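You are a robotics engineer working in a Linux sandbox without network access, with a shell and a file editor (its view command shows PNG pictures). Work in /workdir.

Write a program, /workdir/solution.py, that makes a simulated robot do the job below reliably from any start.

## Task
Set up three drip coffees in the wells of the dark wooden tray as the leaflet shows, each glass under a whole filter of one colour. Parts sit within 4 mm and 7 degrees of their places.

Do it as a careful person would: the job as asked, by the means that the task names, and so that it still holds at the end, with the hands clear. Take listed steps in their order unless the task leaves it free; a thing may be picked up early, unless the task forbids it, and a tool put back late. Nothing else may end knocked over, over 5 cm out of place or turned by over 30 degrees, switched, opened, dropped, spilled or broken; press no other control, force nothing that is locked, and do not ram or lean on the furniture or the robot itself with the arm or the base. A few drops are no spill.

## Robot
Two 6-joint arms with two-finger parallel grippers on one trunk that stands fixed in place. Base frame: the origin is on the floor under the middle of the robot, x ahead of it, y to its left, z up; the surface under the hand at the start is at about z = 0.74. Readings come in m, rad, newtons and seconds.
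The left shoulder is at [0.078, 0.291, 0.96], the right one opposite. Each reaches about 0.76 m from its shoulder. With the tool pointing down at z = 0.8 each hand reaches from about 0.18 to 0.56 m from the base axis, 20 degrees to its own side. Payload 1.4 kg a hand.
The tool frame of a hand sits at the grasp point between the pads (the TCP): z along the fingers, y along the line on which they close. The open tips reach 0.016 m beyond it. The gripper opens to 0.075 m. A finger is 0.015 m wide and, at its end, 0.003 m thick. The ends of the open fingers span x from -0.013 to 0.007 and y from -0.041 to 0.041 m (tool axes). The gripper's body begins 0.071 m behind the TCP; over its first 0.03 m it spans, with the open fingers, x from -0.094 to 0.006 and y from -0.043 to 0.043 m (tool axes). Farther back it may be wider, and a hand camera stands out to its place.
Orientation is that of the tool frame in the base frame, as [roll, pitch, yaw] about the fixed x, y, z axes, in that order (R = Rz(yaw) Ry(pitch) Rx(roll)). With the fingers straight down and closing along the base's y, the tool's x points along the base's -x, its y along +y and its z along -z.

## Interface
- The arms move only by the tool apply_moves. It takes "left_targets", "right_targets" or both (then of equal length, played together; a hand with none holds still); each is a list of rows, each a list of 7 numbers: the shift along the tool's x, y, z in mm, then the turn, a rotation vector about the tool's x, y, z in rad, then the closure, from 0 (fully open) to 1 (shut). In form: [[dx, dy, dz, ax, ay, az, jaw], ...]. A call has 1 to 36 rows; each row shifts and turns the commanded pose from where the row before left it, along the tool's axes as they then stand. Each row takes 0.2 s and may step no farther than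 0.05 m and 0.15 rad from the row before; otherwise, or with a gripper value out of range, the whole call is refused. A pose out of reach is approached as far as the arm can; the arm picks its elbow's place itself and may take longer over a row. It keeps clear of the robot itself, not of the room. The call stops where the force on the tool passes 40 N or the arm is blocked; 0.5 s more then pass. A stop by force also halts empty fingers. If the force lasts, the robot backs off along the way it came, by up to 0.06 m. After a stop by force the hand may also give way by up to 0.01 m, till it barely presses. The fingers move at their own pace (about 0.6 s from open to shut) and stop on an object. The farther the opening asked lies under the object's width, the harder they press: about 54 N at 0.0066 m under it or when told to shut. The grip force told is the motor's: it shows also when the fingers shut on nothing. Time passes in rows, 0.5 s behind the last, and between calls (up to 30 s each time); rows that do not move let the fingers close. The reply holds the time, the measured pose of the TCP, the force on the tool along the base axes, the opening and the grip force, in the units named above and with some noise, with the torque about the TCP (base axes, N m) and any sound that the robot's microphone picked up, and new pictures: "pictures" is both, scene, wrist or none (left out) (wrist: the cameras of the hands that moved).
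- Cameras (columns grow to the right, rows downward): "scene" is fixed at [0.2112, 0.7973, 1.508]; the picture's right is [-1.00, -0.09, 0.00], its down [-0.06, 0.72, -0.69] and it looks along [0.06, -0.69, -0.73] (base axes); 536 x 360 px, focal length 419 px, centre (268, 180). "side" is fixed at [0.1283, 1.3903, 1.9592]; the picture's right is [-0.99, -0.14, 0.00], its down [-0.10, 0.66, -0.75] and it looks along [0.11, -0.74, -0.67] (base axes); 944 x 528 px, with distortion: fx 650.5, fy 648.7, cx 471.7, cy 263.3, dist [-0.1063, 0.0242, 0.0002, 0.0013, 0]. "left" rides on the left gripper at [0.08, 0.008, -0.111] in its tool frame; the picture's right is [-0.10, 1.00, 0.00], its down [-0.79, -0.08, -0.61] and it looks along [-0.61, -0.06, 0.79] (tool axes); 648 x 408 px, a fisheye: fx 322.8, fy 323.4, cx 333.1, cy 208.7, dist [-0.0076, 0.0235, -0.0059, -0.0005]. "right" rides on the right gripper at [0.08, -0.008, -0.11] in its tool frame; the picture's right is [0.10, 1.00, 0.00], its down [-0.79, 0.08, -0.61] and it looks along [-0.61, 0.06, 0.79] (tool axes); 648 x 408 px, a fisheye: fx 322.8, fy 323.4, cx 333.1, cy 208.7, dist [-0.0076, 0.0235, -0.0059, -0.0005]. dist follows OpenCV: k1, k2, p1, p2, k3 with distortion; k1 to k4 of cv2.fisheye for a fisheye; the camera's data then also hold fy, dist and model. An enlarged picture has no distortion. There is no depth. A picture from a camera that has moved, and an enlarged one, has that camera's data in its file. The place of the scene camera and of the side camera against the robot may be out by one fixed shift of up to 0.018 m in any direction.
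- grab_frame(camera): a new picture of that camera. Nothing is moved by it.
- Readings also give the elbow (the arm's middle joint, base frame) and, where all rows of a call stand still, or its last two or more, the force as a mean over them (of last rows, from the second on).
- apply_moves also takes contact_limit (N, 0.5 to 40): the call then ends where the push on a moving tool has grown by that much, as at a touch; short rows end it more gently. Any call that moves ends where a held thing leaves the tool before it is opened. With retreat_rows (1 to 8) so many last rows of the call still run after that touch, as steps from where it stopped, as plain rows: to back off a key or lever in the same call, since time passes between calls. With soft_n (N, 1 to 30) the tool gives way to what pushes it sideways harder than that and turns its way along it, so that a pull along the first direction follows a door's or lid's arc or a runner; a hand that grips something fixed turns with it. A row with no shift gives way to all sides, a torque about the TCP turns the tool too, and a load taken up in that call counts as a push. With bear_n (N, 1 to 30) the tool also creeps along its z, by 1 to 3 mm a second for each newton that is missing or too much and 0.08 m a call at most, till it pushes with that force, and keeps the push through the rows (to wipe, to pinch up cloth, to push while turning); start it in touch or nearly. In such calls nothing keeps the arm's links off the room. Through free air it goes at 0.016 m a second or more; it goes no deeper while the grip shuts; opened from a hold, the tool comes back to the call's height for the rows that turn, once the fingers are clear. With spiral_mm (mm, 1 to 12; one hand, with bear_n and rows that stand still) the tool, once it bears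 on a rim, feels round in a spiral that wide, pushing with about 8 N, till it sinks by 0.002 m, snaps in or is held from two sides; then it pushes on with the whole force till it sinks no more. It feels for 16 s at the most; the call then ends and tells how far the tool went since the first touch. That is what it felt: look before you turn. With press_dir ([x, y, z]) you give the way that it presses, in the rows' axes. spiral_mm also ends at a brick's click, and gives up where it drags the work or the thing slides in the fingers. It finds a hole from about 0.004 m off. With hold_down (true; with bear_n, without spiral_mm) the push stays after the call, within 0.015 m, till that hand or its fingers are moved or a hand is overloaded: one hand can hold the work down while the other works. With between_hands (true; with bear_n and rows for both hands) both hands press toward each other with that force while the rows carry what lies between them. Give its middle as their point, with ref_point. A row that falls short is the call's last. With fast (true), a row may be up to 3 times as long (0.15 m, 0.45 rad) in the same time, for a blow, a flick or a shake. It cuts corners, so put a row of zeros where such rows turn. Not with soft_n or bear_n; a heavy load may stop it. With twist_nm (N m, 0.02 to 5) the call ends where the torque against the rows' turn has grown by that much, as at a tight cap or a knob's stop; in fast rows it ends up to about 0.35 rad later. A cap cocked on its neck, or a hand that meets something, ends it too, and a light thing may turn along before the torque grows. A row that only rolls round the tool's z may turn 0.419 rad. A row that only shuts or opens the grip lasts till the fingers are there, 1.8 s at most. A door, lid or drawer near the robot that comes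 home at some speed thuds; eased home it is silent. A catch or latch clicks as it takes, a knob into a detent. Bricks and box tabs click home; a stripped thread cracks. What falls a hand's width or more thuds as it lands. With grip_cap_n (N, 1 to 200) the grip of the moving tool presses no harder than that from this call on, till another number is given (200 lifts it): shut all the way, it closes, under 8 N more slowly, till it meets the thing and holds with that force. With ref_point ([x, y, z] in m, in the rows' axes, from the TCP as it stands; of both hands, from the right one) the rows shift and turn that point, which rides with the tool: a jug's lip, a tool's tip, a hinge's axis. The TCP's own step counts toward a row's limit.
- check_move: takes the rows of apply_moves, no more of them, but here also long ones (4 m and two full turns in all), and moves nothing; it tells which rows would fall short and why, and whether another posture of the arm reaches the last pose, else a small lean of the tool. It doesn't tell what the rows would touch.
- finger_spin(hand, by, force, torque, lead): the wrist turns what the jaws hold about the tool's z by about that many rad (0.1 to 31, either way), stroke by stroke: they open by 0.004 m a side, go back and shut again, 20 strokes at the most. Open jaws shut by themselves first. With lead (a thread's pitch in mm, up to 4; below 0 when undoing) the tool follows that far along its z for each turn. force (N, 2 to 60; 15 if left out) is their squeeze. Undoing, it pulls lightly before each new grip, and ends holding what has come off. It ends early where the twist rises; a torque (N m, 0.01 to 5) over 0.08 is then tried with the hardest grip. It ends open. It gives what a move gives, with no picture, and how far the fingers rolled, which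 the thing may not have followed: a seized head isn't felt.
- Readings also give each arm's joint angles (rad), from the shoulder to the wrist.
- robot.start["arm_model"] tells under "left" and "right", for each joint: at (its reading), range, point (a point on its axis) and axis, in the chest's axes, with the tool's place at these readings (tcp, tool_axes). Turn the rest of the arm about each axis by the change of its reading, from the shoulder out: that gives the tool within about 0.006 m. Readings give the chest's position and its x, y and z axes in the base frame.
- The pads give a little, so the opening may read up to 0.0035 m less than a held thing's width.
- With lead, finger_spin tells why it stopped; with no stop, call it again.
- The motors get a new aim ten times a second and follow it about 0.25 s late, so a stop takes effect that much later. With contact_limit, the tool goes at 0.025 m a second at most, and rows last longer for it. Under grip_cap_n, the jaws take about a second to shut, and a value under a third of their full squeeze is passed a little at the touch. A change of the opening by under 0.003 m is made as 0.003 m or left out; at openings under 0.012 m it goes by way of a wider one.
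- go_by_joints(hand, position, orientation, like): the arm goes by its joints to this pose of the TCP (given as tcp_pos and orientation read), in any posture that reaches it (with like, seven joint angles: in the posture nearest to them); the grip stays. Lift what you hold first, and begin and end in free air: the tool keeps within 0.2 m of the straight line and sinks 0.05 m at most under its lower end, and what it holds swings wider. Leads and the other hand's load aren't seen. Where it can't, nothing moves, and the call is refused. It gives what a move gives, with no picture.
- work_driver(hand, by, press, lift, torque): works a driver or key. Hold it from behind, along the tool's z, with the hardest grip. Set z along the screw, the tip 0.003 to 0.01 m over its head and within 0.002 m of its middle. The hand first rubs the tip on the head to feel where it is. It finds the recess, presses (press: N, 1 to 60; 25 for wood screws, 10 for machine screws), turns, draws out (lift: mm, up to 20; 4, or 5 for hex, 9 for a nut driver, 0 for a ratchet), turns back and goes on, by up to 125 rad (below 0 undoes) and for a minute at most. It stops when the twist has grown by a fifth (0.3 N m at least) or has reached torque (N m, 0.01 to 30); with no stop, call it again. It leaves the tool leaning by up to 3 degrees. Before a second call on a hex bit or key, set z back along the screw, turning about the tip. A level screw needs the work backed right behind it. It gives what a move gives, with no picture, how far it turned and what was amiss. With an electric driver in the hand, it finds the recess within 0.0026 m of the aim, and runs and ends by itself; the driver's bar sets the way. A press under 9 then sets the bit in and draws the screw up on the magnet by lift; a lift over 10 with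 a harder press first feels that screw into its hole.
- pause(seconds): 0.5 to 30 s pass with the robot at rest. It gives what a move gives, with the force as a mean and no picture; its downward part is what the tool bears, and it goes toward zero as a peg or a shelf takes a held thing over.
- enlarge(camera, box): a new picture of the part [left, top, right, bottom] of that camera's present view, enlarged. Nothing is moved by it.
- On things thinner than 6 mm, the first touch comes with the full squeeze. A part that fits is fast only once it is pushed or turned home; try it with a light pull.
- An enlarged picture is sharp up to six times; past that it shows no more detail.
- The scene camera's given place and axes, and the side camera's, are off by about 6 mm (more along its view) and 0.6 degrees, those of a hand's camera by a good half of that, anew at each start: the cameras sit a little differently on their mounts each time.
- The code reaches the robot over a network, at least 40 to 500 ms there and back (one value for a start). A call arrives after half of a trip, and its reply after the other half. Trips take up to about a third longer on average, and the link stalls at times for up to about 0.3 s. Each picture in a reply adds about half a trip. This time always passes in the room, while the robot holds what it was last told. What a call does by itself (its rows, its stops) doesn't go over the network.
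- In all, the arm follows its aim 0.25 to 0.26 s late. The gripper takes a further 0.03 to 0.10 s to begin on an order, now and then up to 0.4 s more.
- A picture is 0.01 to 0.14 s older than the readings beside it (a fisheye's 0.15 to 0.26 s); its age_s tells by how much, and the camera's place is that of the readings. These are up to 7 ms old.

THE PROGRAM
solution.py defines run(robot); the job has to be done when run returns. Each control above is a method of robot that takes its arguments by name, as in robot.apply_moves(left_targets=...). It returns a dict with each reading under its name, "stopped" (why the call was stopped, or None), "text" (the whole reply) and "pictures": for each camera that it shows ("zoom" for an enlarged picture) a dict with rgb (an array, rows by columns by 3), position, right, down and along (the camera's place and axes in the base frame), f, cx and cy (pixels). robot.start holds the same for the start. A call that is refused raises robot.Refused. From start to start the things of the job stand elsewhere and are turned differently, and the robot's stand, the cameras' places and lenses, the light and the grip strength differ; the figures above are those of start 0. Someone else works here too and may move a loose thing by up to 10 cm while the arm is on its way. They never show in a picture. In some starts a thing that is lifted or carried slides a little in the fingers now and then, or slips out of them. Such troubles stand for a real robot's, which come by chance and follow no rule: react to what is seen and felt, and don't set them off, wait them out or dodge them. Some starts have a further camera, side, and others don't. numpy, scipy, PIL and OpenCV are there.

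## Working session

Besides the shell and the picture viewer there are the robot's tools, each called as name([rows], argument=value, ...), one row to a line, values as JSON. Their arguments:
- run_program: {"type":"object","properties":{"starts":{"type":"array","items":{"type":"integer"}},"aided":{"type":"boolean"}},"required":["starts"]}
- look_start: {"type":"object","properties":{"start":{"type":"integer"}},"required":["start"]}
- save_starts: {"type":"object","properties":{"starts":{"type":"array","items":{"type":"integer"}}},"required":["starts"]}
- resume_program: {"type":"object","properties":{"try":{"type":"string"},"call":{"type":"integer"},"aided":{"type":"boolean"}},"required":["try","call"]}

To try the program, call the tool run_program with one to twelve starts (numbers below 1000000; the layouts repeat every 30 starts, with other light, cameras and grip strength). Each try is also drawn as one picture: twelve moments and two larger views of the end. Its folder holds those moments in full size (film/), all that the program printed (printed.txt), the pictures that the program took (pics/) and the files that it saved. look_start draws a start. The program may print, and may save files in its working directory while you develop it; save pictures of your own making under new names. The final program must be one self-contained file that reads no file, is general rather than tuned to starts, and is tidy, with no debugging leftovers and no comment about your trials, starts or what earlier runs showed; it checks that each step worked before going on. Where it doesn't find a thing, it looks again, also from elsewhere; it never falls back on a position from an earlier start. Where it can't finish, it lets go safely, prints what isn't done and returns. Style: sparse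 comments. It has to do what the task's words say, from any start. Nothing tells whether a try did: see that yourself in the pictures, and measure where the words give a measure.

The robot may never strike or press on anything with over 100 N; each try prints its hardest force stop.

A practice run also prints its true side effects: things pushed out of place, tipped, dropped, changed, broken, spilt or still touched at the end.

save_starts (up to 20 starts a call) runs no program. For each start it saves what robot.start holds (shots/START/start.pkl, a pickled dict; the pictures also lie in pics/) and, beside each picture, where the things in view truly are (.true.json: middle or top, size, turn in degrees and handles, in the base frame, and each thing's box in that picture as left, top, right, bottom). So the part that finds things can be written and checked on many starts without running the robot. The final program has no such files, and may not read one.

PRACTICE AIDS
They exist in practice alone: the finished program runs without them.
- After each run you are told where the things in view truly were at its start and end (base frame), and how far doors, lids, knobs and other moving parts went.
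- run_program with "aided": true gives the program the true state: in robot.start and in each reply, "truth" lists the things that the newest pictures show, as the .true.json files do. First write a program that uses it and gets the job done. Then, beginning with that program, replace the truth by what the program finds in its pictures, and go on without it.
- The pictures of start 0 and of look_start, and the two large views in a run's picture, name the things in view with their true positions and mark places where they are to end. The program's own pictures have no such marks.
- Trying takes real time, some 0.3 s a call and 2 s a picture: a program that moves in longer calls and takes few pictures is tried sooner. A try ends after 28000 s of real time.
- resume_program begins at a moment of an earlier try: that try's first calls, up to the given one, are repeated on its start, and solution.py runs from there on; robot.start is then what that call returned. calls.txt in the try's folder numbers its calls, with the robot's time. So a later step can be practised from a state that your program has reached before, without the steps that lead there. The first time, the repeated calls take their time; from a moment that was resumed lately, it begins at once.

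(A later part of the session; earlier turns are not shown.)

```bash
cd /workdir && cat src/c_*.py
```

```text
# ---------------------------------------------------------------- pictures

TONES = np.array([[0.2, 0.2, 0.2], [1.2, -1.2, 0.0], [0.0, -1.0, 1.0]], np.float32)


def sample(image, uv):
    uv = uv.astype(np.float32)
    return cv2.remap(image, uv[..., 0], uv[..., 1], cv2.INTER_LINEAR, borderMode=cv2.BORDER_REPLICATE)


def grain(tones, light, faint):
    """The direction of the edges at each pixel, as the cosine and sine of twice their normal's angle."""
    gx, gy = (cv2.Scharr(tones, -1, *d) / (32 * light[..., None]) for d in ((1, 0), (0, 1)))
    turn = np.dstack([(gx * gx - gy * gy).sum(2), 2 * (gx * gy).sum(2)])
    return (turn / ((gx * gx + gy * gy).sum(2, keepdims=True) + faint ** 2)).astype(np.float32)


def camera_of(picture):
    u, _, v = np.linalg.svd(np.array([picture["right"], picture["down"], picture["along"]]).T)
    return Pose(np.array(picture["position"], float), u @ v)


@dataclass
class Fit:
    """A pose that matches the picture; `grasp` @ (true - pose) is noise of unit size."""
    pose: Pose
    grasp: np.ndarray
    quality: float
    share: float

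    @property
    def merit(self):
        return self.quality * self.share


class View:
    """An undistorted picture, its camera, and what stands in the way as (shape, pose)."""

    def __init__(self, picture, camera, blockers=()):
        self.camera, self.blockers = camera, list(blockers)
        self.f, self.centre = picture["f"], np.array([picture["cx"], picture["cy"]]) - 0.5
        self.rgb = cv2.GaussianBlur(picture["rgb"].astype(np.float32), (0, 0), 0.8)
        self.size = np.array(self.rgb.shape[1::-1])
        self.tones = self.rgb @ TONES.T
        self.light = cv2.GaussianBlur(self.rgb.mean(2), (0, 0), 2) + 20

    def pixels(self, points):
        q = self.camera.into(points)
        return self.centre + self.f * q[..., :2] / np.maximum(q[..., 2:], 1e-3)

    def framed(self, points, margin=5):
        uv = self.pixels(points)
        return (uv > margin).all(-1) & (uv < self.size - 1 - margin).all(-1)

    def shows(self, points):
        shown = self.framed(points)
        for shape, pose in self.blockers:
            if shown.any():
                shown[shown] = ~shape.hides(pose.into(points[shown]), pose.into(self.camera.p))
        return shown

    def outline(self, shape, pose):
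        """The edge points in view, their normals, how they move with the pose, and their share of all."""
        local, along = shape.edges(pose.into(self.camera.p))
        points = pose.out(local)
        shown = self.shows(points)
        points, along = points[shown], along[shown] @ pose.R.T
        uv = self.pixels(points)
        normal = unit(self.pixels(points + along * 1e-4) - uv)[:, ::-1] * [1, -1]
        q = self.camera.into(points)
        shift = (np.c_[normal, -(normal * q[:, :2]).sum(1) / q[:, 2]] * self.f / q[:, 2:]) @ self.camera.R.T
        return uv, normal, np.c_[shift, np.cross(points - pose.p, shift)], shown.mean()

    def steps(self, uv, normal, reach):
        """Place and strength of the colour steps along each normal, on a half-pixel grid."""
        s = np.arange(-reach - 1, reach + 1.25, 0.5)
        at = uv[:, None] + s[:, None] * normal[:, None]
        side = normal[:, None, ::-1] * [1.5, -1.5]
        tones = sum(sample(self.tones, at + k * side) for k in (-1, 0, 1)) / 3
        slope = np.linalg.norm(tones[:, 2:] - tones[:, :-2], axis=2)
        a, b, c = slope[:, :-2], slope[:, 1:-1], slope[:, 2:]
        peak = (b >= a) & (b > c)
        contrast = (b / sample(self.light, at[:, 2:-2])) ** 2
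        place = s[2:-2] + peak * 0.25 * (a - c) / np.minimum(a - 2 * b + c, -1e-6)
        return place, peak * contrast / (contrast + 0.035 ** 2)

    def nearest_steps(self, uv, normal, sigma):
        place, strength = self.steps(uv, normal, np.ceil(2.5 * sigma))
        weight = strength * np.exp(-0.5 * (place / sigma) ** 2)
        best = np.arange(len(uv)), weight.argmax(1)
        return place[best], weight[best]

    def search(self, uv, normal, motion, prior, off):
        """The change of pose, within the prior, that lays most of the outline on colour steps."""
        rng = np.random.default_rng(len(uv))
        reach = int(np.clip(3 * np.sqrt(((motion @ prior) * motion).sum(1).max()), 6, 45))
        strength = self.steps(uv, normal, reach)[1].astype(np.float32)
        stiff = np.linalg.inv(prior)
        tries = np.vstack([np.zeros(6), rng.normal(size=(2000, 6)) @ np.linalg.cholesky(prior).T * 1.3 - off])
        for sigma in np.geomspace(max(reach / 6, 1.5), 0.7, 6):
            near = np.minimum(cv2.GaussianBlur(strength, (0, 1), 2 * sigma) * 5 * sigma, 1.0)
            near = np.pad(near - 0.6 * cv2.blur(near, (int(16 * sigma) | 1, 1)), ((0, 0), (1, 1)))
            cell = np.clip(2 * (tries @ motion.T + reach) + 1.5, 0, near.shape[1] - 1).astype(int)
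            strain = (((tries + off) @ stiff) * (tries + off)).sum(1)
            best = tries[np.argsort(0.004 * strain - near[np.arange(len(uv)), cell].mean(1))[:24]]
            scatter = np.linalg.cholesky(np.linalg.inv(motion.T @ motion * 4 / (len(uv) * sigma ** 2) + 4 * stiff))
            tries = np.vstack([best, np.repeat(best, 40, 0) + rng.normal(size=(960, 6)) @ scatter.T])
        return best[0]

    def fit(self, shape, guess, prior):
        pose = guess
        for sigma in (None, None, 1.2, 1.0, 1.0):
            uv, normal, motion, share = self.outline(shape, pose)
            if len(uv) < 20:
                return None
            if sigma is None:
                pose = pose.moved(self.search(uv, normal, motion, prior, pose - guess))
                continue
            gap, weight = self.nearest_steps(uv, normal, sigma)
            info, stiff = motion.T @ (motion * weight[:, None]), np.linalg.inv(prior)
            loose = 0.05 * stiff
            pose = pose.moved(np.linalg.solve(info + loose, motion.T @ (weight * gap) - loose @ (pose - guess)))
        values, vectors = np.linalg.eigh(info)
        return Fit(pose, (vectors * np.sqrt(np.maximum(values, 0))).T, weight.mean() / shape.plain, share)

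    def paint(self, points):
        points = points[self.shows(points)]
        return sample(self.rgb, self.pixels(points)[None])[0] if len(points) > 5 else np.zeros((0, 3))

    @cached_property
    def wood(self):
        """The colour of the table top, which all other colours are measured against."""
        rgb = self.paint(np.mgrid[0.2:0.7:0.013, -0.55:0.55:0.013, TABLE:1].reshape(3, -1).T)
        rgb = rgb[:max(len(rgb) * 2 // 3, 20)]  # the far part may be behind the leaflet
        return np.median(rgb[rgb.sum(1) >= np.median(rgb.sum(1))], 0) if len(rgb) > 10 else None

    def shades(self, rgb):
        """Lightness, greenness and blueness."""
        red, green, blue = np.moveaxis(np.log((rgb + 12) / (self.wood + 12)), -1, 0)
        return rgb.sum(-1) / self.wood.sum(), green - red, blue - red

    @cached_property
    def lone_edges(self):
        """The grain of the picture, less that of stripes like the table's."""
        field = grain(self.tones, self.light, 0.012)
        return cv2.GaussianBlur(field, (0, 0), 1.3) - cv2.GaussianBlur(field, (0, 0), 8)

    def fallen_match(self, part, pose, shifts=np.mgrid[-1:2, -1:2, :1].reshape(3, -1).T * MM):
        """How well a fallen part matches the picture in colour and edges, for each of these shifts of its pose."""
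        shape, eye = FALLEN[part.kind], pose.into(self.camera.p)

        def paint(points):
            return sample(self.rgb, self.pixels(pose.out(points) + shifts[:, None]))

        if part.kind == "glass":
            arc = ring(0.025, 0, 20)[0]
            arc = arc[arc @ unit(eye * [1, 1, 0]) > 0.01]
            foot, milk, wall = (np.log(paint(arc + UP * z)[..., 2] + 12) for z in (0.0055, 0.0145, 0.026))
            match = np.clip((milk - np.maximum(foot, wall)) / 0.15, -0.5, 1).mean(1)
        else:
            shades = self.shades(paint(shape.patch(PATCHES[part.kind][0], eye)[::3]))
            match = tints(*shades[1:])[part.colour].mean(1) ** 2
        likely = match > 0.3
        if likely.any():
            points, along = (v[::3] for v in shape.edges(eye))
            u, v = unit(self.pixels(pose.out(points + along * 1e-4)) - self.pixels(pose.out(points))).T
            edges = sample(self.lone_edges, self.pixels(pose.out(points) + shifts[likely, None]))
            match[likely] *= (edges * np.c_[v * v - u * u, -2 * u * v]).sum(2).mean(1)
        return match * likely

    def fallen_poses(self, part, cell=0.05):
        """Poses at which a fallen part on the table would match the picture; the clearest first."""
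        shifts = np.mgrid[-0.5:0.5:26j, -0.5:0.5:26j, 0:1].reshape(3, -1).T * cell
        found = []
        for slant, height in RESTS[part.kind]:
            spots = np.mgrid[0.2:0.8:cell, -0.65:0.66:cell, TABLE + height:1].reshape(3, -1).T
            for spot in spots[self.shows(spots) & (np.linalg.norm(spots - self.camera.p, axis=1) < 0.42)]:
                for R in rot(ring(1.0, 0.0, int(48.5 * np.sin(slant)))[1] * slant):
                    foot = spot - R @ FALLEN[part.kind].middle
                    match = self.fallen_match(part, Pose(foot, R), shifts)
                    found.append((match.max(), Pose(foot + shifts[match.argmax()], R)))
        return [pose for match, pose in sorted(found, key=lambda entry: -entry[0]) if match > 0]

    def reversed_fit(self, shape, pose):
        """The fit of a lying part with its ends swapped."""
        guess = pose @ Pose(2 * shape.middle, rot([np.pi, 0, 0]))
        return self.fit(shape, guess, spread_about(guess.R @ shape.middle, 0.003, 0.03))

    def circles(self, level, cell=2 * MM):
        """Level circles as (centre, radius), as they would lie at this height; the clearest first."""
        x, y = np.meshgrid(np.arange(0.08, 0.92, cell), np.arange(-0.72, 0.72, cell), indexing="ij")
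        ground = np.dstack([x, y, level + 0 * x])
        seen = self.framed(ground) & (np.linalg.norm(ground - self.camera.p, axis=2) < self.f / 500)
        if seen.sum() < 1000:
            return []
        left, top, width, height = cv2.boundingRect(seen.astype(np.uint8))
        ground, seen = ground[top:top + height, left:left + width], seen[top:top + height, left:left + width]
        uv = self.pixels(ground)
        fields = cv2.split(grain(sample(self.tones, uv), sample(self.light, uv), 0.025) * seen[..., None])
        radii, scores = np.geomspace(0.021, 0.05, 22), []
        for radius in radii / cell:
            v, u = np.mgrid[-27:28, -27:28]
            band = np.exp(-0.5 * ((np.hypot(u, v) - radius) / 0.6) ** 2)
            turn = band / band.sum() * np.exp(2j * np.arctan2(v, u))
            scores.append(sum(cv2.filter2D(f, -1, k, borderType=cv2.BORDER_CONSTANT)
                              for f, k in zip(fields, (turn.real, turn.imag))))
        scores = np.array(scores)
        peaks = np.argwhere((scores > 0.2) & (scores == maximum_filter(scores, (5, 7, 7))))
        peaks = sorted(map(tuple, peaks), key=lambda peak: -scores[peak])[:24]
        return [(ground[i, j], radii[k]) for k, i, j in peaks]


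PATCHES = {  # rings in mm on a part's body, and on what is dark in it
    "glass": ([(8, 20.5), (16, 20.5)], []),
    "plate": ([(36, 8.3), (27, 8), (15, 2)], []),
    "chamber": ([(27.9, 15), (27.9, 30), (27.9, 45), (28, 56.3)], [(8, 56), (16, 56)]),
    "press": ([(12, 2), (19, 2)], []),
    "lid": ([(17, 10), (25, 8.8)], [(3, 28), (7.5, 22)])}
UNCLEAR = "unclear"


def tints(green, blue):
    red = green < 0.2 * blue - 0.17
    return {"red": red, "gold": ~red & (blue < -0.2), "blue": blue > 0.35}


def colour_of(view, kind, pose):
    """The colour of a part of this kind at this pose, or None if the picture there is unlike it."""
    def shades(rings):
        return view.shades(view.paint(pose.out(SHAPES[kind].patch(rings, pose.into(view.camera.p)))))

    if view.wood is None:
        return UNCLEAR
    body, core = PATCHES[kind]
    (light, green, blue), inner = shades(body), shades(core or body)[0]
    if min(len(light), len(inner)) < 6:
        return UNCLEAR
    if kind == "glass":
        return "clear" if np.median(light) > 0.98 and np.median(blue) > 0.03 else None
    if (np.median(light) < 0.2 or kind == "chamber" and np.median(inner) > 0.27
            or kind == "lid" and np.percentile(inner, 20) > 0.7 * np.median(light)):
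        return None
    tint = tints(green, blue)
    return "blue" if tint["blue"].mean() > 0.3 else "red" if tint["red"].mean() > 0.35 else "gold"


def on_wood(view, kind, pose):
    """Whether the table shows round a part; it does not round a picture on the leaflet."""
    x, y, radius, _ = post(kind, pose)
    points = np.vstack([ring(radius + gap, pose.p[2], 32)[0] for gap in (0.012, 0.024)]) + [x, y, 0]
    hidden = SHAPES[kind].hides(pose.into(points), pose.into(view.camera.p))
    light, green, blue = view.shades(view.paint(points[~hidden]))
    return np.sum((light > 0.5) & (np.abs(green) < 0.15) & (np.abs(blue) < 0.22)) >= 0.3 * len(light)
```

```bash
cd /workdir && cat src/d_*.py
```

```text
# ---------------------------------------------------------------- arms

class Belief:
    """One Kalman state for the errors of both arms and the places of all things."""

    def __init__(self):
        self.x, self.P = np.zeros(0), np.zeros((0, 0))

    def add(self, sigmas):
        index = len(self.x) + np.arange(len(sigmas))
        self.x, self.P = np.r_[self.x, np.zeros(len(sigmas))], block_diag(self.P, spread(sigmas))
        return index

    def forget(self, index, mean, sigmas, keep=0.0):
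        self.x[index] = keep * self.x[index] + (1 - keep) * np.asarray(mean)
        self.P[index] *= keep
        self.P[:, index] *= keep
        self.P[index, index] += (1 - keep ** 2) * np.square(sigmas)

    def slope(self, function, index, x):
        value, H = function(x), np.zeros((6, len(x)))
        for i in index:
            H[:, i] = (function(x + 1e-6 * (np.arange(len(x)) == i)) - value) / 1e-6
        return value, H

    def update(self, misfit, index, weights, noise, limit=np.inf):
        """Drives weights @ misfit(x) toward zero, unless that is too unlikely."""
        x = self.x
        for _ in range(2):
            value, H = self.slope(misfit, index, x)
            value, H = weights @ (value + H @ (self.x - x)), weights @ H
            S = H @ self.P @ H.T + noise
            gain = np.linalg.solve(S, H @ self.P).T
            x = self.x - gain @ value
        if value @ np.linalg.solve(S, value) > limit:
            return False
        P = self.P - gain @ S @ gain.T
        self.x, self.P = x, (P + P.T) / 2
        return True


class Chain:
    """An arm as six angles: swing, shoulder, elbow, wrist pitch, wrist yaw and roll."""

    def __init__(self, model, chest):
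        points, axes = np.array(model["point"]) + chest, unit(model["axis"])
        tool = Pose(np.array(model["tcp"]) + chest, np.array(model["tool_axes"]).T)
        self.base = np.r_[points[0, :2], points[1, 2]]
        plane = np.array([np.cross(axes[1], UP), UP])
        wrist = points[6] + axes[6] * ((points[5] - points[6]) @ axes[6])
        self.offset = plane[0] @ (points[1] - self.base)
        self.links = np.linalg.norm(np.diff([points[1], points[3], points[4], wrist], axis=0) @ plane.T, axis=1)
        self.wrist = tool.into(wrist)
        sign = np.sign([axes[0, 2], 1, 1, 1, axes[5] @ np.cross(tool.R[:, 2], axes[1]), axes[6] @ tool.R[:, 2]])
        room = (np.array(model["range"]) - np.array(model["at"])[:, None])[[0, 1, 3, 4, 5, 6]]
        self.low, self.high = np.sort(self.angles(tool)[:, None] + room * sign[:, None]).T

    def solve(self, p, R):
        """The angles for many poses at once, and the reach left over."""
        w = p + R @ self.wrist - self.base
        swing = np.arctan2(w[..., 1], w[..., 0])
        out = np.stack([np.cos(swing), np.sin(swing), 0 * swing], -1)
        across, y, z = np.cross(UP, out), R[..., 1], R[..., 2]
        pitch = np.arctan2((z * out).sum(-1), z[..., 2]) % (2 * np.pi)
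        yaw = np.arcsin(np.clip((z * across).sum(-1), -1, 1))
        side = unit(np.cross(across, z))
        roll = np.arctan2(-(y * side).sum(-1), (y * np.cross(z, side)).sum(-1))
        a, b, c = self.links
        r, h = (w * out).sum(-1) - self.offset - c * np.sin(pitch), w[..., 2] - c * np.cos(pitch)
        elbow = np.arccos(np.clip((r * r + h * h - a * a - b * b) / (2 * a * b), -1, 1))
        shoulder = np.arctan2(r, h) - np.arctan2(b * np.sin(elbow), a + b * np.cos(elbow))
        return np.stack([swing, shoulder, elbow, pitch - shoulder - elbow, yaw, roll], -1), a + b - np.hypot(r, h)

    def angles(self, pose):
        return self.solve(pose.p, pose.R)[0]

    def pose(self, angles):
        swing, pitch, links = angles[..., :1], np.cumsum(angles[..., 1:4], -1), self.links[:, None]
        out = np.concatenate([np.cos(swing), np.sin(swing), 0 * swing], -1)
        wrist = self.base + out * (self.offset + np.sin(pitch) @ links) + UP * (np.cos(pitch) @ links)
        R = Rotation.from_euler("ZYX", np.concatenate([swing, pitch[..., 2:], -angles[..., 4:5]], -1)).as_matrix()
        R = R @ rot(angles[..., 5:] * UP)
        return Pose(wrist - R @ self.wrist, R)

    def swing(self, p):
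        return azimuth(p - self.base)

    def outward(self, p):
        return unit((p - self.base) * [1, 1, 0])


class Trouble(Exception):
    pass


@dataclass
class Shot:
    arm: object
    picture: dict
    angles: np.ndarray
    opening: float


class Arm:
    """Moves in true poses: the belief holds how far the joints, the tool and the base are from their readings."""
    STEADY = np.repeat([0.04, 0.003, 0.02, 0.004], [6, 3, 3, 3])
    PASSING = np.repeat([0.0012, 0.005], 3)
    FRICTION = np.radians([0.3, 0.8, 0.5, 0.55, 0.55, 0.45])
    PLAY = np.radians([0.3, 1.1, 0.3, 0.5, 0.5, 0.5])  # what a joint needs extra to turn back
    WIDEST = 0.075

    def __init__(self, robot, name, belief):
        self.robot, self.name, self.belief = robot, name, belief
        self.side = 1 if name == "left" else -1
        self.chain = Chain(robot.start["arm_model"][name], np.array(robot.start["chest position"]))
        self.index = belief.add(np.r_[self.STEADY, self.PASSING])
        self.jaw, self.load, self.grip = 0.0, None, None
        self.way, self.adrift, self.parked = np.ones(6), True, False
        self.take(robot.start)
        self.aim, self.seen_at = self.chain.pose(self.angles), self.angles
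        self.lens = robot.start["pictures"][name]
        self.mount = self.aim.inv() @ camera_of(self.lens)
        # taken together, the errors leave the fingertips within millimetres of their reading
        middle = np.array([0.42, 0.1 * self.side, 0.82])
        read = Pose(middle, tool_rot(self.chain.swing(middle), 0.3))
        belief.update(lambda x: self.tool_at(self.chain.angles(read), x) - read, self.index[:15], np.eye(3, 6),
                      spread([0.003] * 3))

    def take(self, reply):
        R = Rotation.from_euler("xyz", reply[self.name + "_orientation"]).as_matrix()
        self.angles = self.chain.angles(Pose(np.array(reply[self.name + "_tcp_pos"]), R))
        self.opening, self.joints = reply[self.name + "_opening"], list(reply[self.name + "_joint angles"])
        self.short = f"{self.name} hand out of reach" in reply.get("text", "")
        self.adrift |= self.short

    def call(self, control, **arguments):
        try:
            return getattr(self.robot, control)(**arguments)
        except self.robot.Refused as refusal:
            raise Trouble(f"{control} was refused: {refusal}") from refusal

    def tool_at(self, angles, x):
        e = x[self.index]
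        tool = self.chain.pose(angles + e[:6]) @ Pose(e[6:9], rot(e[9:12]))
        return tool.moved(e[15:] + np.r_[e[12:15], 0, 0, 0])

    def solve(self, p, R):
        e = self.belief.x[self.index]
        R = rot(-e[18:]) @ R @ rot(-e[9:12])
        angles, spare = self.chain.solve(p - e[12:15] - e[15:18] - R @ e[6:9], R)
        return angles - e[:6], spare

    def angles_for(self, tool):
        return self.solve(tool.p, tool.R)[0]

    @property
    def tool(self):
        return self.tool_at(self.angles, self.belief.x)

    @property
    def empty(self):
        return self.opening < 0.002

    def arrive(self, angles):
        keep = np.exp(-0.01 - np.linalg.norm(angles - self.seen_at))
        self.belief.forget(self.index[15:], 0, self.PASSING, keep)
        self.seen_at = angles

    def send(self, aims, step):
        """Runs through these commanded angles; tells why the arm stopped early, if it did."""
        rows, aim = [], self.aim
        low, high = self.chain.low + 0.01, self.chain.high - 0.01
        for goal in (self.chain.pose(np.clip(angles, low, high)) for angles in aims):
            change = goal - aim
            count = int(max(np.linalg.norm(change[:3]) / step, np.linalg.norm(change[3:]) / 0.13)) + 1
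            for left in range(count, 0, -1):
                shift, turn = (goal - aim).reshape(2, 3) @ aim.R / left
                shift, turn = np.round(shift / MM, 1), np.round(turn, 3)  # as finely as the robot takes them
                aim = aim @ Pose(shift * MM, rot(turn))
                rows.append(([*map(float, np.r_[shift, turn]), self.jaw], aim))
        for first in range(0, len(rows), 36):
            targets, reached = zip(*rows[first:first + 36])
            reply = self.call("apply_moves", **{self.name + "_targets": list(targets)})
            self.take(reply)
            self.aim, self.parked = reached[-1], False
            measured = self.chain.pose(self.angles)
            astray = np.linalg.norm((self.aim - measured) * np.repeat([1, 0.1], 3)) > 0.025
            if reply["stopped"] or self.short and astray:
                self.aim, self.adrift = measured, True
                raise Trouble(f"the {self.name} arm stopped: {reply['stopped'] or 'it cannot go there'}")

    def follow(self, tools, step=0.03):
        """Passes through these poses, each joint led by its friction."""
        path = np.array([self.angles] + [self.angles_for(tool) for tool in tools])
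        turns = np.diff(path, axis=0)
        for turn in turns:
            self.way = np.where(np.abs(turn) > 0.0015, np.sign(turn), self.way)
        self.send(path[1:] + 0.6 * self.FRICTION * np.clip(turns / 0.004, -1, 1), step)

    def straight(self, tool, step=0.015):
        start = self.tool
        change = tool - start
        count = int(max(np.linalg.norm(change[:3]) / (0.8 * step), np.linalg.norm(change[3:]) / 0.1)) + 1
        self.follow([start.moved(change * (k + 1) / count) for k in range(count)], step)

    def nudge(self, point, goal):
        """One step of feedback that brings a point of the tool, with the tool's axes, to a pose close by."""
        def at(angles):
            return self.tool_at(angles, self.belief.x) @ upright(point)

        now, weights = at(self.angles), 1 / np.array([0.0005, 0.0005, 0.001, 0.003, 0.003, 0.003])
        slope = np.array([(at(self.angles + step) - now) * weights for step in 1e-5 * np.eye(6)]) / 1e-5
        turn = np.linalg.solve(slope @ slope.T + np.eye(6) / 0.03 ** 2, slope @ (weights * (goal - now)))
        back = turn * self.way < -0.0015
        self.way = np.where(back, -self.way, self.way)
        lag = self.chain.angles(self.aim) - self.angles + back * self.way * self.PLAY
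        self.send([self.angles + np.clip(lag, -0.06, 0.06) + 0.85 * turn], 0.005)

    def anchor(self):
        """Makes the commanded pose known again, in free air."""
        aim = self.chain.pose(self.angles)
        with suppress(Trouble):
            self.take(self.call("go_by_joints", hand=self.name, position=aim.p.tolist(), like=self.joints,
                                orientation=Rotation.from_matrix(aim.R).as_euler("xyz").tolist()))
            self.aim, self.adrift = aim, False

    def open_to(self, width, **options):
        self.jaw = float(np.clip(1 - width / self.WIDEST, 0, 1))
        self.take(self.call("apply_moves", **{self.name + "_targets": [[0] * 6 + [self.jaw]] * 3}, **options))

    def shoot(self, around=None):
        """An undistorted picture of these points of the tool frame, or a wide one."""
        box = np.array([-210, -200, 210, 40])
        if around is not None:
            q = self.mount.into(around)
            uv = self.lens["f"] * unit(q[:, :2]) * np.arctan2(flat(q), q[:, 2])[:, None]
            box = np.clip(np.r_[uv.min(0), uv.max(0)], [-220, -200, -160, -160], [160, 60, 220, 110])
        box = np.maximum(box + [self.lens["cx"], self.lens["cy"]] * 2, 0)
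        self.take(self.call("pause", seconds=0.5))
        reply = self.call("enlarge", camera=self.name, box=[int(edge) for edge in box])
        return Shot(self, reply["pictures"]["zoom"], self.angles, self.opening)

    def calibrate(self):
        """Finds where the camera truly sits from the outline of the fingers."""
        shot = self.shoot(np.array([[7, -55, -10], [7, 55, -10], [7, 0, -50], [20, 0, 30]]) * MM)
        prior = spread_about(self.mount.p, 0.004, 0.005)
        fit = View(shot.picture, self.mount).fit(Fingers(shot.opening), upright([0, 0, 0]), prior)
        if fit is None or fit.quality < 0.7:
            return False
        self.mount = fit.pose.inv() @ self.mount
        return True
```

```bash
cd /workdir && cat src/e_*.py
```

```text
# ---------------------------------------------------------------- what is where

RAIL = 0.024
MARKS = {"glass": [(29.3, 77), (24.5, 20)], "plate": [(41, 8), (31, 15.4)], "chamber": [(26.5, 56), (29.5, 56)],
         "press": [(24.5, 3)], "lid": [(31, 7)], "tray": [(27.3, 18)]}  # the clearest circles, in mm
CLEAR = {"glass": 0.57, "plate": 0.6, "chamber": 0.68, "press": 0.61, "lid": 0.68, "tray": 0.6}  # least fit of a find
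CLEAR_FALLEN = {"glass": 0.07, "plate": 0.16, "chamber": 0.14}  # least fit times match


class Part:
    def __init__(self, belief, kind, colour):
        self.belief, self.kind, self.colour = belief, kind, colour
        self.index = belief.add(np.zeros(4))
        self.standing = False  # its place is known and no hand holds it
        self.slot = None  # which coffee it has become part of
        self.merit, self.sightings = 0.0, 0  # how clearly and how often it has been seen there
        self.slant = np.eye(3)
        self.tries, self.last_seen = 0, None

    def __str__(self):
        return f"{self.colour} {self.kind}"

    def pose_in(self, x):
        return Pose(x[self.index[:3]], self.slant @ rot(UP * x[self.index[3]]))

    @property
    def pose(self):
        return self.pose_in(self.belief.x)

    @property
    def askew(self):
        return self.slant[2, 2] < 1

    @property
    def toppled(self):
        return self.kind in FALLEN and self.slant[2, 2] < 0.5

    @property
    def shape(self):
        return (FALLEN if self.toppled else SHAPES)[self.kind]

    @property
    def sighted(self):
        return self.standing and self.merit > 0

    @property
    def sure(self):
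        return self.sighted and self.sightings > 1 + self.askew

    def put(self, p, sigma, yaw=0.0):
        turns = self.kind == "tray"
        self.belief.forget(self.index, [*p, yaw * turns], [sigma, sigma, 0.0003, 0.2 * turns])
        self.standing, self.slant = True, np.eye(3)

    def lay(self, fit):
        """Notes a sighting that is not upright."""
        self.belief.forget(self.index, [*fit.pose.p, 0], [0.005, 0.005, 0.005, 0])
        self.standing, self.slant = True, levelled(fit.pose.R[:, 2]).T
        self.merit, self.sightings = fit.merit, 1

    def loosen(self, sigma):
        self.belief.P[self.index[:2], self.index[:2]] += sigma ** 2


class World:
    def __init__(self, belief):
        self.belief = belief
        self.tray = Part(belief, "tray", "wooden")
        self.parts = [Part(belief, kind, "clear" if kind == "glass" else colour)
                      for kind in KINDS for colour in COLOURS]
        self.blank = belief.x.copy(), belief.P.copy()

    def standing(self):
        return [part for part in [self.tray] + self.parts if part.standing]

    def unsure(self):
        return [part for part in [self.tray] + self.parts if not part.sure]

    def jostle(self, parts, sigma):
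        """Allows for these parts having slid, together or each by itself."""
        for part in parts:
            part.loosen(0.5 * sigma)
            for other in parts:
                self.belief.P[part.index[:2], other.index[:2]] += sigma ** 2

    def start_over(self):
        self.belief.x, self.belief.P = map(np.copy, self.blank)
        for part in self.standing():
            part.standing = False

    def take_stock(self, shots):
        """Finds the things in the survey's pictures; the richest go first, as they pin down the arms' errors best."""
        def richness(shot):
            self.start_over()
            return len(self.digest(shot, search=True)[1])

        shots = sorted(shots, key=richness, reverse=True)
        for first in (0, 2, 4, 1):
            self.start_over()
            for shot in shots[first:] + shots[:first]:
                self.digest(shot, search=True)
            if len(self.unsure()) < 5:
                return

    def aim_view(self, view, shot, subject=None, centre=None):
        """Sets the view's camera as now believed, and all that may hide the subject."""
        arm = shot.arm
        tool = arm.tool_at(shot.angles, self.belief.x)
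        view.camera = tool @ arm.mount
        view.blockers = [(Fingers(shot.opening), tool), (Stand, upright([0, 0, 0]))]
        if arm.load not in (None, subject):
            view.blockers.append((arm.load.shape, tool @ arm.grip))
        if centre is not None:
            sight = unit(centre - view.camera.p)
            for part in self.standing():
                pose = part.pose
                miss = np.linalg.norm(np.cross(pose.p - view.camera.p, sight))
                if part is not subject and miss < part.shape.radius + subject.shape.radius + 0.06:
                    view.blockers.append((part.shape, pose))

    def misfit(self, shot, part, seen):
        arm, index = shot.arm, np.r_[shot.arm.index, part.index]
        return (lambda x: arm.tool_at(shot.angles, x) @ arm.mount @ seen - part.pose_in(x)), index

    def track(self, view, shot, part, slack=(0.001, 0.02)):
        """Fits a part about where it is believed to be."""
        pose = part.pose
        self.aim_view(view, shot, part, pose.p)
        _, H = self.belief.slope(*self.misfit(shot, part, view.camera.inv() @ pose), self.belief.x)
        fit = view.fit(part.shape, pose, H @ self.belief.P @ H.T + spread(np.repeat(slack, 3)))
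        least = 0.33 if part.kind == "lid" and part.slot is not None else 0.45  # a seated lid has faint edges
        if fit and part.kind == "chamber" and part.toppled:
            other = view.reversed_fit(part.shape, fit.pose)
            least = max(least, other.quality) if other else least
        return fit if fit and fit.share > part.shape.least and fit.quality > least else None

    def absorb(self, view, shot, part, fit, limit=30):
        sight = fit.pose.p - view.camera.p
        doubt = 0.002 + 0.25 * np.linalg.norm(sight) / (view.f * min(part.shape.radius, 0.25 * fit.share))
        floor = block_diag(np.outer(sight, sight) * doubt ** 2 + spread([0.0002] * 3),
                           spread([0.004 + doubt + 0.1 * part.askew] * 3))
        noise = 1.5 ** 2 * np.eye(6) + fit.grasp @ floor @ fit.grasp.T
        if not self.belief.update(*self.misfit(shot, part, view.camera.inv() @ fit.pose), fit.grasp, noise, limit):
            return False
        if part.askew:
            part.slant = levelled(fit.pose.R[:, 2]).T
        part.merit, part.sightings = max(part.merit, fit.merit), part.sightings + 1
        return True

    def in_sight(self, view, shot, part):
        """What share of a part's outline the view should show."""
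        pose = part.pose
        self.aim_view(view, shot)
        reach = np.linalg.norm(pose.p - view.camera.p)
        if view.f / reach < 600 or not view.framed(pose.p, -view.f * part.shape.radius / reach):
            return 0.0
        self.aim_view(view, shot, part, pose.p)
        return view.outline(part.shape, pose)[3]

    def looks_right(self, view, part, fit):
        """In a wide picture, a loose part has to match in colour too unless its outline leaves no doubt."""
        loose = part is not self.tray and part.slot is None
        if not loose or view.f > 600 or fit.share < 0.6 or part.sure and fit.quality > CLEAR[part.kind]:
            return True
        if part.toppled:
            return part.sure or view.fallen_match(part, fit.pose).max() > 1.4 * CLEAR_FALLEN[part.kind]
        return part.askew or colour_of(view, part.kind, fit.pose) in (part.colour, UNCLEAR)

    def digest(self, shot, search=False, skip=None):
        """Takes in a picture; gives its view and the things that it confirms."""
        shot.arm.arrive(shot.angles)
        view = View(shot.picture, None)
        self.aim_view(view, shot)
        confirmed, doubted = [], []
        for part in sorted(self.standing(), key=lambda part: np.linalg.norm(part.pose.p - view.camera.p)):
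            sunk = part.kind == "press" and part.slot is not None
            share = 0.0 if part is skip or sunk else self.in_sight(view, shot, part)
            if share > 1.2 * part.shape.least:
                fit = self.track(view, shot, part, (0.002, 0.05) if part.askew else (0.001, 0.02))
                if fit and self.looks_right(view, part, fit) and self.absorb(view, shot, part, fit):
                    confirmed.append(part)
                elif share > 0.7:
                    doubted.append(part)
        for part in doubted:
            part.merit = 0.0
        if search:
            self.search(view, shot, confirmed)
        self.aim_view(view, shot)
        return view, confirmed

    def guesses(self, view, shot):
        """What each circle in the picture could be, as (kind, pose, prior)."""
        self.aim_view(view, shot)
        eye, level = view.camera.p, TABLE + 0.02
        arm = shot.arm
        _, H = self.belief.slope(lambda x: arm.tool_at(shot.angles, x) @ arm.mount - view.camera, arm.index,
                                 self.belief.x)
        turn = (H @ self.belief.P @ H.T)[3:, 3:]
        for centre, radius in view.circles(level):
            row = np.r_[UP, np.cross(centre - eye, UP)] @ H
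            slack = 0.012 + 2.5 * np.sqrt(row @ self.belief.P @ row)
            for kind, marks in MARKS.items():
                for r, z in np.array(marks) * MM:
                    p = eye + (centre - eye) * r / radius - UP * z
                    if -slack < p[2] - TABLE < slack + RAIL * (kind != "tray") and lean(eye - p) < 1.2:
                        sight = (p - eye) * 0.03
                        prior = block_diag(np.outer(sight, sight) + spread([0.0015] * 3), turn + spread([0.02] * 3))
                        yield kind, upright(p), prior

    def search(self, view, shot, confirmed):
        """Looks all over a picture for the things that it has not confirmed."""
        found, wells = [], []
        for kind, guess, prior in self.guesses(view, shot):
            if kind == "tray":
                wells.append((guess, prior))
            elif not self.covered(view, guess.p + SHAPES[kind].middle, confirmed):
                fit = colour_of(view, kind, guess) and view.fit(SHAPES[kind], guess, prior)
                colour = fit and fit.share > 0.6 and fit.quality > CLEAR[kind] and colour_of(view, kind, fit.pose)
                if colour and colour != UNCLEAR and (self.on_tray(fit.pose.p) or on_wood(view, kind, fit.pose)):
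                    found.append((kind, colour, fit))
        if self.tray not in confirmed:
            found += [("tray", self.tray.colour, fit) for fit in self.trays(view, wells)]
        camera = view.camera
        for kind, colour, fit in sorted(found, key=lambda entry: (entry[0] != "plate", -entry[2].quality)):
            self.aim_view(view, shot)
            fit.pose = view.camera @ camera.inv() @ fit.pose
            if kind == "tray" or not self.covered(view, fit.pose.p + SHAPES[kind].middle, confirmed):
                part = self.identify(kind, colour, fit, confirmed)
                if part and self.settle(view, shot, part, fit):
                    confirmed.append(part)

    def trays(self, view, wells):
        """Fits of the tray on pairs of circles. Its wells look alike, so it is tried one well along as well."""
        shape = self.tray.shape
        for (well, prior), (other, _) in permutations(wells, 2):
            step = other.p - well.p
            if abs(flat(step) / Tray.pitch - 1) < 0.12 and abs(step[1]) > abs(step[0]):
                fit = view.fit(shape, upright(well.p, azimuth(step) % np.pi), prior + spread([0] * 5, 0.03))
                if fit and fit.quality > 0.55:
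                    along = [fit.pose @ upright([k * Tray.pitch, 0, 0]) for k in (-1, 1)]
                    fits = [fit] + [view.fit(shape, pose, spread([0.003] * 3, [0.02] * 3)) for pose in along]
                    fit = max(filter(None, fits), key=lambda fit: fit.share * (fit.quality - 0.5))
                    if fit.share > 0.55 and fit.quality > CLEAR["tray"]:
                        yield fit

    def search_fallen(self, view, shot, part):
        """Looks all over a picture for a part that lies on its side or leans on something."""
        self.aim_view(view, shot)
        shape, others = FALLEN[part.kind], [other for other in self.parts if other.standing and other is not part]
        guesses = view.fallen_poses(part) if view.wood is not None else []
        free = (pose for pose in guesses if not self.covered(view, pose.out(shape.middle), others, 0.04))
        doubt = np.array([0.06, 0.06, 0.02] if part.kind == "plate" else [0.02, 0.02, 0.07])
        best = CLEAR_FALLEN[part.kind]
        for guess in islice(free, 20):
            self.aim_view(view, shot, part, guess.p)
            fit = view.fit(shape, guess, spread_about(guess.R @ shape.middle, 0.003, doubt))
            if fit and part.kind == "chamber":
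                fit = max(fit, view.reversed_fit(shape, fit.pose) or fit, key=lambda fit: fit.quality)
            if fit and fit.share > 0.6 and fit.quality > 0.45 and on_wood(view, part.kind, fit.pose):
                score = fit.quality * view.fallen_match(part, fit.pose).max()
                if score > best:
                    best = score
                    part.lay(fit)

    @staticmethod
    def covered(view, point, parts, within=0.022):
        return any(part.kind != "tray" and np.linalg.norm(np.cross(
            part.pose.out(part.shape.middle) - view.camera.p, unit(point - view.camera.p))) < within for part in parts)

    def identify(self, kind, colour, fit, confirmed):
        """Which thing a new sighting is: one that stood about there, or one that is not where it was."""
        alike = [part for part in [self.tray] + self.parts if (part.kind, part.colour) == (kind, colour)
                 and part.slot is None and part not in confirmed]
        alike.sort(key=lambda part: flat(part.pose.p - fit.pose.p))
        near = [part for part in alike if part.standing and flat(part.pose.p - fit.pose.p) < 0.04]
        lost = [part for part in alike if not part.sighted]
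        weak = [part for part in alike if part.merit + 0.1 < fit.merit]
        return next(iter(near + lost + weak), None)

    def on_tray(self, p):
        return self.tray.standing and (np.abs(self.tray.pose.into(p)[:2]) < Tray.half).all()

    def settle(self, view, shot, part, fit):
        """Stands a part where it was seen, on what bears it there, unless something clearer stands there."""
        rivals = [other for other in self.parts if other.standing and part not in (other, self.tray)
                  and flat(other.pose.p - fit.pose.p) < max(other.shape.radius, part.shape.radius)]
        for other in rivals:
            favour = 0.2 * ((part.kind == "plate") - (other.kind == "plate"))
            if other.slot is not None or other.merit > fit.merit + favour:
                return False
        before = self.belief.x.copy(), self.belief.P.copy(), dict(vars(part))
        levels = [RAIL, 0.0] if part.kind == "plate" else [0.0]
        if part is not self.tray and self.on_tray(fit.pose.p):
            in_well = abs((self.tray.pose.into(fit.pose.p)[0] / Tray.pitch + 0.5) % 1 - 0.5) * Tray.pitch < 0.006
            levels = [Tray.floor, Tray.height] if in_well else [Tray.height]
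        for level in levels:
            part.put([*fit.pose.p[:2], TABLE + level], 0.1, azimuth(fit.pose.R[:, 0]))
            part.merit, part.sightings = 0.0, 0
            if self.absorb(view, shot, part, fit, 20):
                for other in rivals:
                    other.standing = False
                return True
        self.belief.x, self.belief.P = before[:2]
        vars(part).update(before[2])
        return False
```

```bash
cd /workdir && cat src/f_*.py
```

```text
# ---------------------------------------------------------------- where a hand fits

@dataclass
class Handling:
    """Heights are over the part's own foot."""
    opening: float  # to go over it
    width: float  # as read while it is held
    tips: float  # height of the fingertips
    touch: float  # where the pads bear, over the fingertips
    seat: float  # over the foot of what it rests on
    depth: float  # how far it sinks into that
    ahead: float  # how much farther from the camera it hangs than it looks


HANDLING = {kind: Handling(*np.array(sizes) * MM) for kind, sizes in {
    "glass": (75, 60.5, 57, 14, 11, 7, 0),
    "plate": (75, 64, 10.5, 3.5, 72, 6, 0),
    "chamber": (75, 57, 36, 13, 7.6, 8, 0),
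    "press": (36, 11, 21, 7, 22, 34, 0.75),
    "lid": (38, 14, 15, 7, 49.8, 6, 0.45)}.items()}
CORNERS = np.array([(6.5, 0, -20), (6.5, 0, 16), (-4.15, 0, 15.9), (-27, 0, -10)]) * MM
PAD = join(line(a, b, 0.1 * MM) for a, b in zip(CORNERS, CORNERS[1:]))[0]
TILTS = np.linspace(-0.9, 1.2, 22)
TURNS = np.linspace(-2.0, 2.0, 21)
TIP = np.array([1, 0, 16]) * MM
HOVER, DRAG = 0.035, 0.08
SPARE = 0.007  # nearer than this to its full stretch an arm cannot be steered


def tip_height(tcp, R):
    return tcp[..., 2] + (R[..., 2, :] @ CORNERS.T).min(-1)


def grasp_at(kind, pose, heading, tilt):
    """The tool's place and axes that put the part's axis through the middle of the pads."""
    handling, R = HANDLING[kind], tool_rot(heading, tilt)
    ahead, _, up = np.moveaxis(tool_rot(0.0, tilt) @ PAD.T, -2, 0)
    lowest = up.min(-1, keepdims=True)
    ahead = np.where(up < lowest + handling.touch, ahead, np.nan)
    middle = (np.nanmin(ahead, -1, keepdims=True) + np.nanmax(ahead, -1, keepdims=True)) / 2
    tcp, R = pose.out(UP * (handling.tips - lowest) - np.cross(R[..., 1], UP) * middle), pose.R @ R
    return tcp + UP * np.maximum(TABLE + min(handling.tips, 0.022) - tip_height(tcp, R), 0)[..., None], R


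def hand_points(opening):
    """Points on the fingers, and on the rest of the hand, in the tool frame."""
    gap = opening / 2 / MM
    fingers = [(x, side * y, z) for z, thick in ((16, 3), (2, 5.5), (-12, 8), (-30, 16)) for side in (1, -1)
               for x in (7, 0.45 * z - 6, 0.9 * z - 19) for y in (gap, gap + thick)]
    rest = [(x, side * y, -52) for x in (7, -25, -60, -94) for y in (gap, gap + 24) for side in (1, -1)]
    rest += [(x, y, z) for x in (7, -44, -94) for y in (-45, 0, 45) for z in (-71, -101)]
    rest += [(x, y, z) for x, z in ((40, -125), (72, -125), (86, -142), (102, -129), (89, -111)) for y in (-20, 0, 20)]
    rest += [(x, y, z) for x in (-9, -130) for y in (-32, 0, 32) for z in (-136, -170, -205, -240)]
    return np.array(fingers) * MM, np.array(rest) * MM


def clearance(points, posts):
    """The least distance of each set of points from the posts (x, y, radius, top) and the robot's stand."""
    aside = np.hypot(points[..., :1] - posts[:, 0], points[..., 1:2] - posts[:, 1]) - posts[:, 2]
    nearest = outside(aside, points[..., 2:] - posts[:, 3]).min(-1, initial=1.0)
    return np.minimum(nearest, Stand.distance(points)).min(-1)


def berth(arm, angles):
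    """How far the hand is, at each set of angles, from where the robot halts it to spare its own body."""
    tool = arm.chain.pose(angles)
    points = tool.p[:, None] + np.vstack(hand_points(Arm.WIDEST)) @ tool.R.transpose(0, 2, 1)
    shoulder = flat(points - arm.chain.base) - np.interp(points[..., 2], [0.98, 1.02], [0.066, 0.056])
    return np.minimum(Stand.distance(points), shoulder).min(1) - 0.002


def veiled(arm, kind, pose, tcp, R):
    """What share of a part the beam hides from the hand's camera at these tool poses."""
    rim = pose.out(ring(*np.array(MARKS[kind][0]) * MM, 12)[0])
    return Stand.hides(rim, (tcp + R @ arm.mount.p)[..., None, :]).mean(-1)


def hand_costs(arm, tcp, R, opening, posts, beside, rise, ease, wall):
    """How awkward these tool poses are for reach and room; the fingers only mind the posts `beside`."""
    cost = 0 * tcp[..., 0]
    for z, least, weight in ((rise, 0.0, 0.5), (0.0, SPARE, 2.0)):
        angles, spare = arm.solve(tcp + UP * z, R)
        free = (angles > arm.chain.low + 0.06).all(-1) & (angles < arm.chain.high - 0.06).all(-1)
        cost += np.where(free & (spare > least), weight * np.maximum(1 - spare / ease, 0) ** 2, np.inf)
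    ok = np.isfinite(cost)
    if not ok.any():
        return cost
    fingers, rest = (tcp[ok][:, None] + points @ R[ok].transpose(0, 2, 1) for points in hand_points(opening))
    room = np.min([clearance(fingers, beside), clearance(rest, posts), rest[..., 2].min(-1) - TABLE,
                   (wall + 0.25 * (rest[..., 2] - TABLE) - rest[..., 0]).min(-1), berth(arm, angles[ok])], axis=0)
    cost[ok] += np.where(room > 0.003, 4 * np.maximum(1 - room / 0.022, 0) ** 2, np.inf)
    return cost


@dataclass
class Move:
    cost: float
    part: Part = None
    arm: Arm = None
    tilt: float = 0.0
    pick: float = 0.0  # headings
    place: float = 0.0
    slot: int = None  # the coffee that it goes to, or else
    spot: np.ndarray = None  # a place on the table
    reach: Pose = None  # for a part that is only dragged nearer: the tool's axes, and its place from the part


class Planner:
    FAIR = 4.0

    def __init__(self, world, arms):
        self.world, self.arms = world, arms
        self.stacks = [[], [], []]
        self.tried = []  # (arm, place, heading): a second try had better come from another side
        self.shunned = []  # spots of the table where a part would not go down
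        footprints = [part.pose.out(ring(0.012, 0, 8)[0]) for part in world.standing()]
        self.ground = ConvexHull(np.vstack(footprints)[:, :2]).equations
        plates = np.array([part.pose.p for part in world.standing() if part.pose.p[2] > TABLE + RAIL - 0.002])
        along = unit(plates[plates[:, 0].argmax()] - plates[plates[:, 0].argmin()]) if len(plates) else None
        self.rail = [[*(p + along * step)[:2], 0.024, TABLE + RAIL]
                     for p in plates for step in np.linspace(-0.06, 0.06, 5)]

    def bearer(self, slot, kind):
        """What this part of a coffee rests on, once that is in place."""
        below = [self.world.tray] + self.stacks[slot]
        level = KINDS.index(kind) - (kind == "lid")
        return below[level] if level < len(below) else None

    def seat(self, slot, kind):
        """Where the foot of this part of a coffee belongs: on its bearer, and drawn toward the well's axis."""
        well = self.world.tray.pose.out(np.array([(1 - slot) * Tray.pitch, 0, 0]))
        bearer = self.bearer(slot, kind)
        if bearer is self.world.tray:
            base = well
        else:
            base = bearer.pose.p if bearer else self.seat(slot, KINDS[KINDS.index(kind) - 1 - (kind == "lid")])
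        return base + np.r_[np.clip(0.5 * (well - base)[:2], -0.0007, 0.0007), HANDLING[kind].seat]

    def posts(self, *without, built=0, loose=True):
        """All that stands about; `built` adds so many layers of the coffees ahead of time."""
        tray = self.world.tray.pose
        posts = [[*tray.out(np.array([x, y, 0]))[:2], 0.036, TABLE + Tray.height]
                 for x in np.linspace(-0.155, 0.155, 7) for y in (-0.028, 0.028)] + self.rail
        posts += [post(kind, upright(self.seat(slot, kind))) for slot in range(3) for kind in KINDS[:built]]
        posts += [post(part.kind, part.pose) for part in self.world.parts if part.standing and part not in without
                  and (part.slot is not None or loose and KINDS.index(part.kind) >= built - 1)]
        return np.array(posts)

    def wall(self, x, radius, bottom):
        """How far out the hand may go at table height: the leaflet may rise just behind a far part."""
        return x + radius + 0.025 if x > self.world.tray.pose.p[0] + 0.08 and bottom < TABLE + 0.01 else 1.0

    def costs(self, arm, kind, pose, posts, picking):
        """For each tilt, the least cost of holding a part at this pose, and the heading that has it."""
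        handling, p, axis = HANDLING[kind], pose.p, pose.R[:, 2]
        x, _, radius, _ = post(kind, pose)
        swing, bottom = arm.chain.swing(p), p[2] - SHAPES[kind].radius * flat(axis)
        fine = not picking and p[2] > TABLE + 0.005
        headings = swing + TURNS if lean(axis) < 0.2 else azimuth(axis) + np.linspace(0, 2 * np.pi, 36, endpoint=False)
        tcp, R = grasp_at(kind, pose, headings[None], TILTS[:, None])
        turn = azimuth(np.cross(R[..., 1], UP) @ rot(UP * swing))
        cost = np.where(np.abs(R[..., 2, 1]) < 0.21, 0.4 * turn ** 2 + 20 * R[..., 2, 1] ** 2, np.inf)
        cost += 1.5 * picking * veiled(arm, kind, pose, tcp + UP * 0.025, R)
        cost += hand_costs(arm, tcp, R, handling.opening if picking else min(handling.width + 0.013, Arm.WIDEST),
                           posts, posts[(flat(posts - np.r_[p, 0]) > 0.015) & (posts[:, 3] > bottom + 0.006)],
                           HOVER + handling.depth * (p[2] > TABLE + 0.05), 0.065 if fine else 0.035,
                           self.wall(x, radius, bottom))
        for other, place, heading in self.tried:
            if other is arm and flat(place - p) < 0.015 and abs(place[2] - p[2]) < 0.005:
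                cost += 1.5 * (np.cos(headings - heading) > 0.9)
        bias = (TILTS - 0.3) ** 2 * (10 if fine else 3 * axis[2])
        return cost.min(1) + np.where(fine & (np.abs(TILTS - 0.4) > 0.35), np.inf, bias), headings[cost.argmin(1)]

    def between(self, part, start, end, posts, **goal):
        best = Move(np.inf)
        for arm in self.arms:
            if max(flat(start.p - arm.chain.base), flat(end - arm.chain.base)) < 0.76:
                pick, picks = self.costs(arm, part.kind, start, posts, True)
                place, places = self.costs(arm, part.kind, upright(end), posts, False)
                k = np.argmin(pick + place)
                if pick[k] + place[k] < best.cost:
                    best = Move(pick[k] + place[k], part, arm, TILTS[k], picks[k], places[k], **goal)
        return best

    def direct(self, part, slot):
        return self.between(part, part.pose, self.seat(slot, part.kind), self.posts(part), slot=slot)

    def spots(self, radius, posts, near, count):
        """Free spots of the table, close to these points and apart from each other; and how cramped they are."""
        spots = np.mgrid[0.24:self.world.tray.pose.p[0] + 0.08:0.015, -0.55:0.55:0.015, TABLE:1].reshape(3, -1).T
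        inland = -(spots[:, :2] @ self.ground[:, :2].T + self.ground[:, 2]).max(1)
        room = clearance(spots[:, None] - UP, posts) - radius
        cramped = 4 * np.maximum(1 - room / 0.04, 0) ** 2
        cramped += 1.5 * np.maximum(1 - inland / 0.08, 0) ** 2  # what slips near the edge may go over it
        free = np.all([inland > 0, room > 0.012] + [flat(spots - spot) > 0.08 for spot in self.shunned], axis=0)
        order, chosen = np.argsort(cramped + sum(flat(spots - p) for p in near)), []
        for k in order[free[order]]:
            if len(chosen) < count and all(flat(spots[k] - other) > 0.035 for other, _ in chosen):
                chosen.append((spots[k], cramped[k]))
        return chosen

    def aside(self, part, slot):
        """A move to a free spot of the table from where the part can reach its coffee when its turn comes."""
        now, later = self.posts(part), self.posts(part, built=KINDS.index(part.kind) + 1)
        start, seat, best = part.pose, self.seat(slot, part.kind), Move(np.inf)
        for spot, cramped in self.spots(part.shape.radius, self.posts(), (start.p, seat, seat), 40):
            move = self.between(part, start, spot, now, spot=spot)
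            move.cost += cramped
            if move.cost < best.cost:
                move.cost += self.between(part, upright(spot), seat, later).cost
                best = min(best, move, key=lambda move: move.cost)
        return best

    def set_down(self, move):
        """A free spot of the table for a part that is already in the hand."""
        posts, k, options = self.posts(), np.argmin(np.abs(TILTS - move.tilt)), [move]
        for spot, cramped in self.spots(move.part.shape.radius, posts, [move.arm.tool.p], 60):
            costs, headings = self.costs(move.arm, move.part.kind, upright(spot), posts, False)
            options.append(replace(move, cost=costs[k] + cramped, place=headings[k], slot=None, spot=spot))
        return min(options[1:] or options, key=lambda move: move.cost)

    def slots_for(self, part):
        if part.kind != "glass":
            return [COLOURS.index(part.colour)]
        return [slot for slot in range(3) if not self.stacks[slot]]

    def pick_cost(self, part, posts):
        return min(self.costs(arm, part.kind, part.pose, posts, True)[0].min() for arm in self.arms)

    def draw_in(self, part):
        """A move that hooks the shut fingers, laid on their side, over the knob of a part too far to be grasped."""
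        arm = min(self.arms, key=lambda arm: flat(part.pose.p - arm.chain.base))
        if part.kind not in ("press", "lid") or flat(part.pose.p - arm.chain.base) < 0.66:
            return Move(np.inf)
        heading, out, posts = arm.chain.swing(part.pose.p), arm.chain.outward(part.pose.p), self.posts(part)
        R = np.vstack([tool_rot(heading, np.linspace(0.8, 1.3, 21)) @ rot(UP * roll) for roll in (-1.57, 1.57)])
        offset = out * 0.011 + UP * part.shape.height - R @ TIP
        cost = 4 * flat(R[..., 2]) + sum(hand_costs(arm, part.pose.p + offset - out * way, R, 0.0, posts, posts, HOVER,
                                                    0.02, 1.0) for way in (0.0, DRAG))
        k = cost.argmin()
        return Move(cost[k], part, arm, reach=Pose(offset[k], R[k]))

    def movable(self, but):
        return [part for part in self.world.parts
                if part.standing and part.slot is None and part is not but and part.tries < 3]

    def make_room(self, part):
        """A move that takes away a neighbour which keeps the hands from a part."""
        for other in self.movable(part):
            if flat(other.pose.p - part.pose.p) < 0.2 and self.pick_cost(part, self.posts(part, other)) < np.inf:
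                move = self.aside(other, self.slots_for(other)[0])
                if move.part:
                    return move
        return Move(np.inf)

    def choose(self, tasks):
        """The next move for these (part, slot) pairs; it first saves any part that would be walled in."""
        move = min((self.direct(*task) for task in tasks), key=lambda move: move.cost)
        if move.cost > self.FAIR:
            relay = min((self.aside(*task) for task in tasks), key=lambda move: move.cost)
            if relay.cost + 1.5 < move.cost:
                return relay
        if move.part is None:
            stuck = [part for part, _ in tasks if self.pick_cost(part, self.posts(part)) == np.inf]
            helps = (way(part) for part in stuck for way in (self.make_room, self.draw_in))
            return next((move for move in helps if move.cost < np.inf), move)
        fixed = self.posts(loose=False)
        after = np.vstack([fixed, post(move.part.kind, upright(self.seat(move.slot, move.part.kind)))])
        for part in self.movable(move.part):
            cost = self.pick_cost(part, after)
            if cost > self.FAIR and cost > self.pick_cost(part, fixed) + 1.5:
                rescue = self.aside(part, self.slots_for(part)[0])
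                if rescue.cost < cost + 2:
                    return rescue
        return move
```

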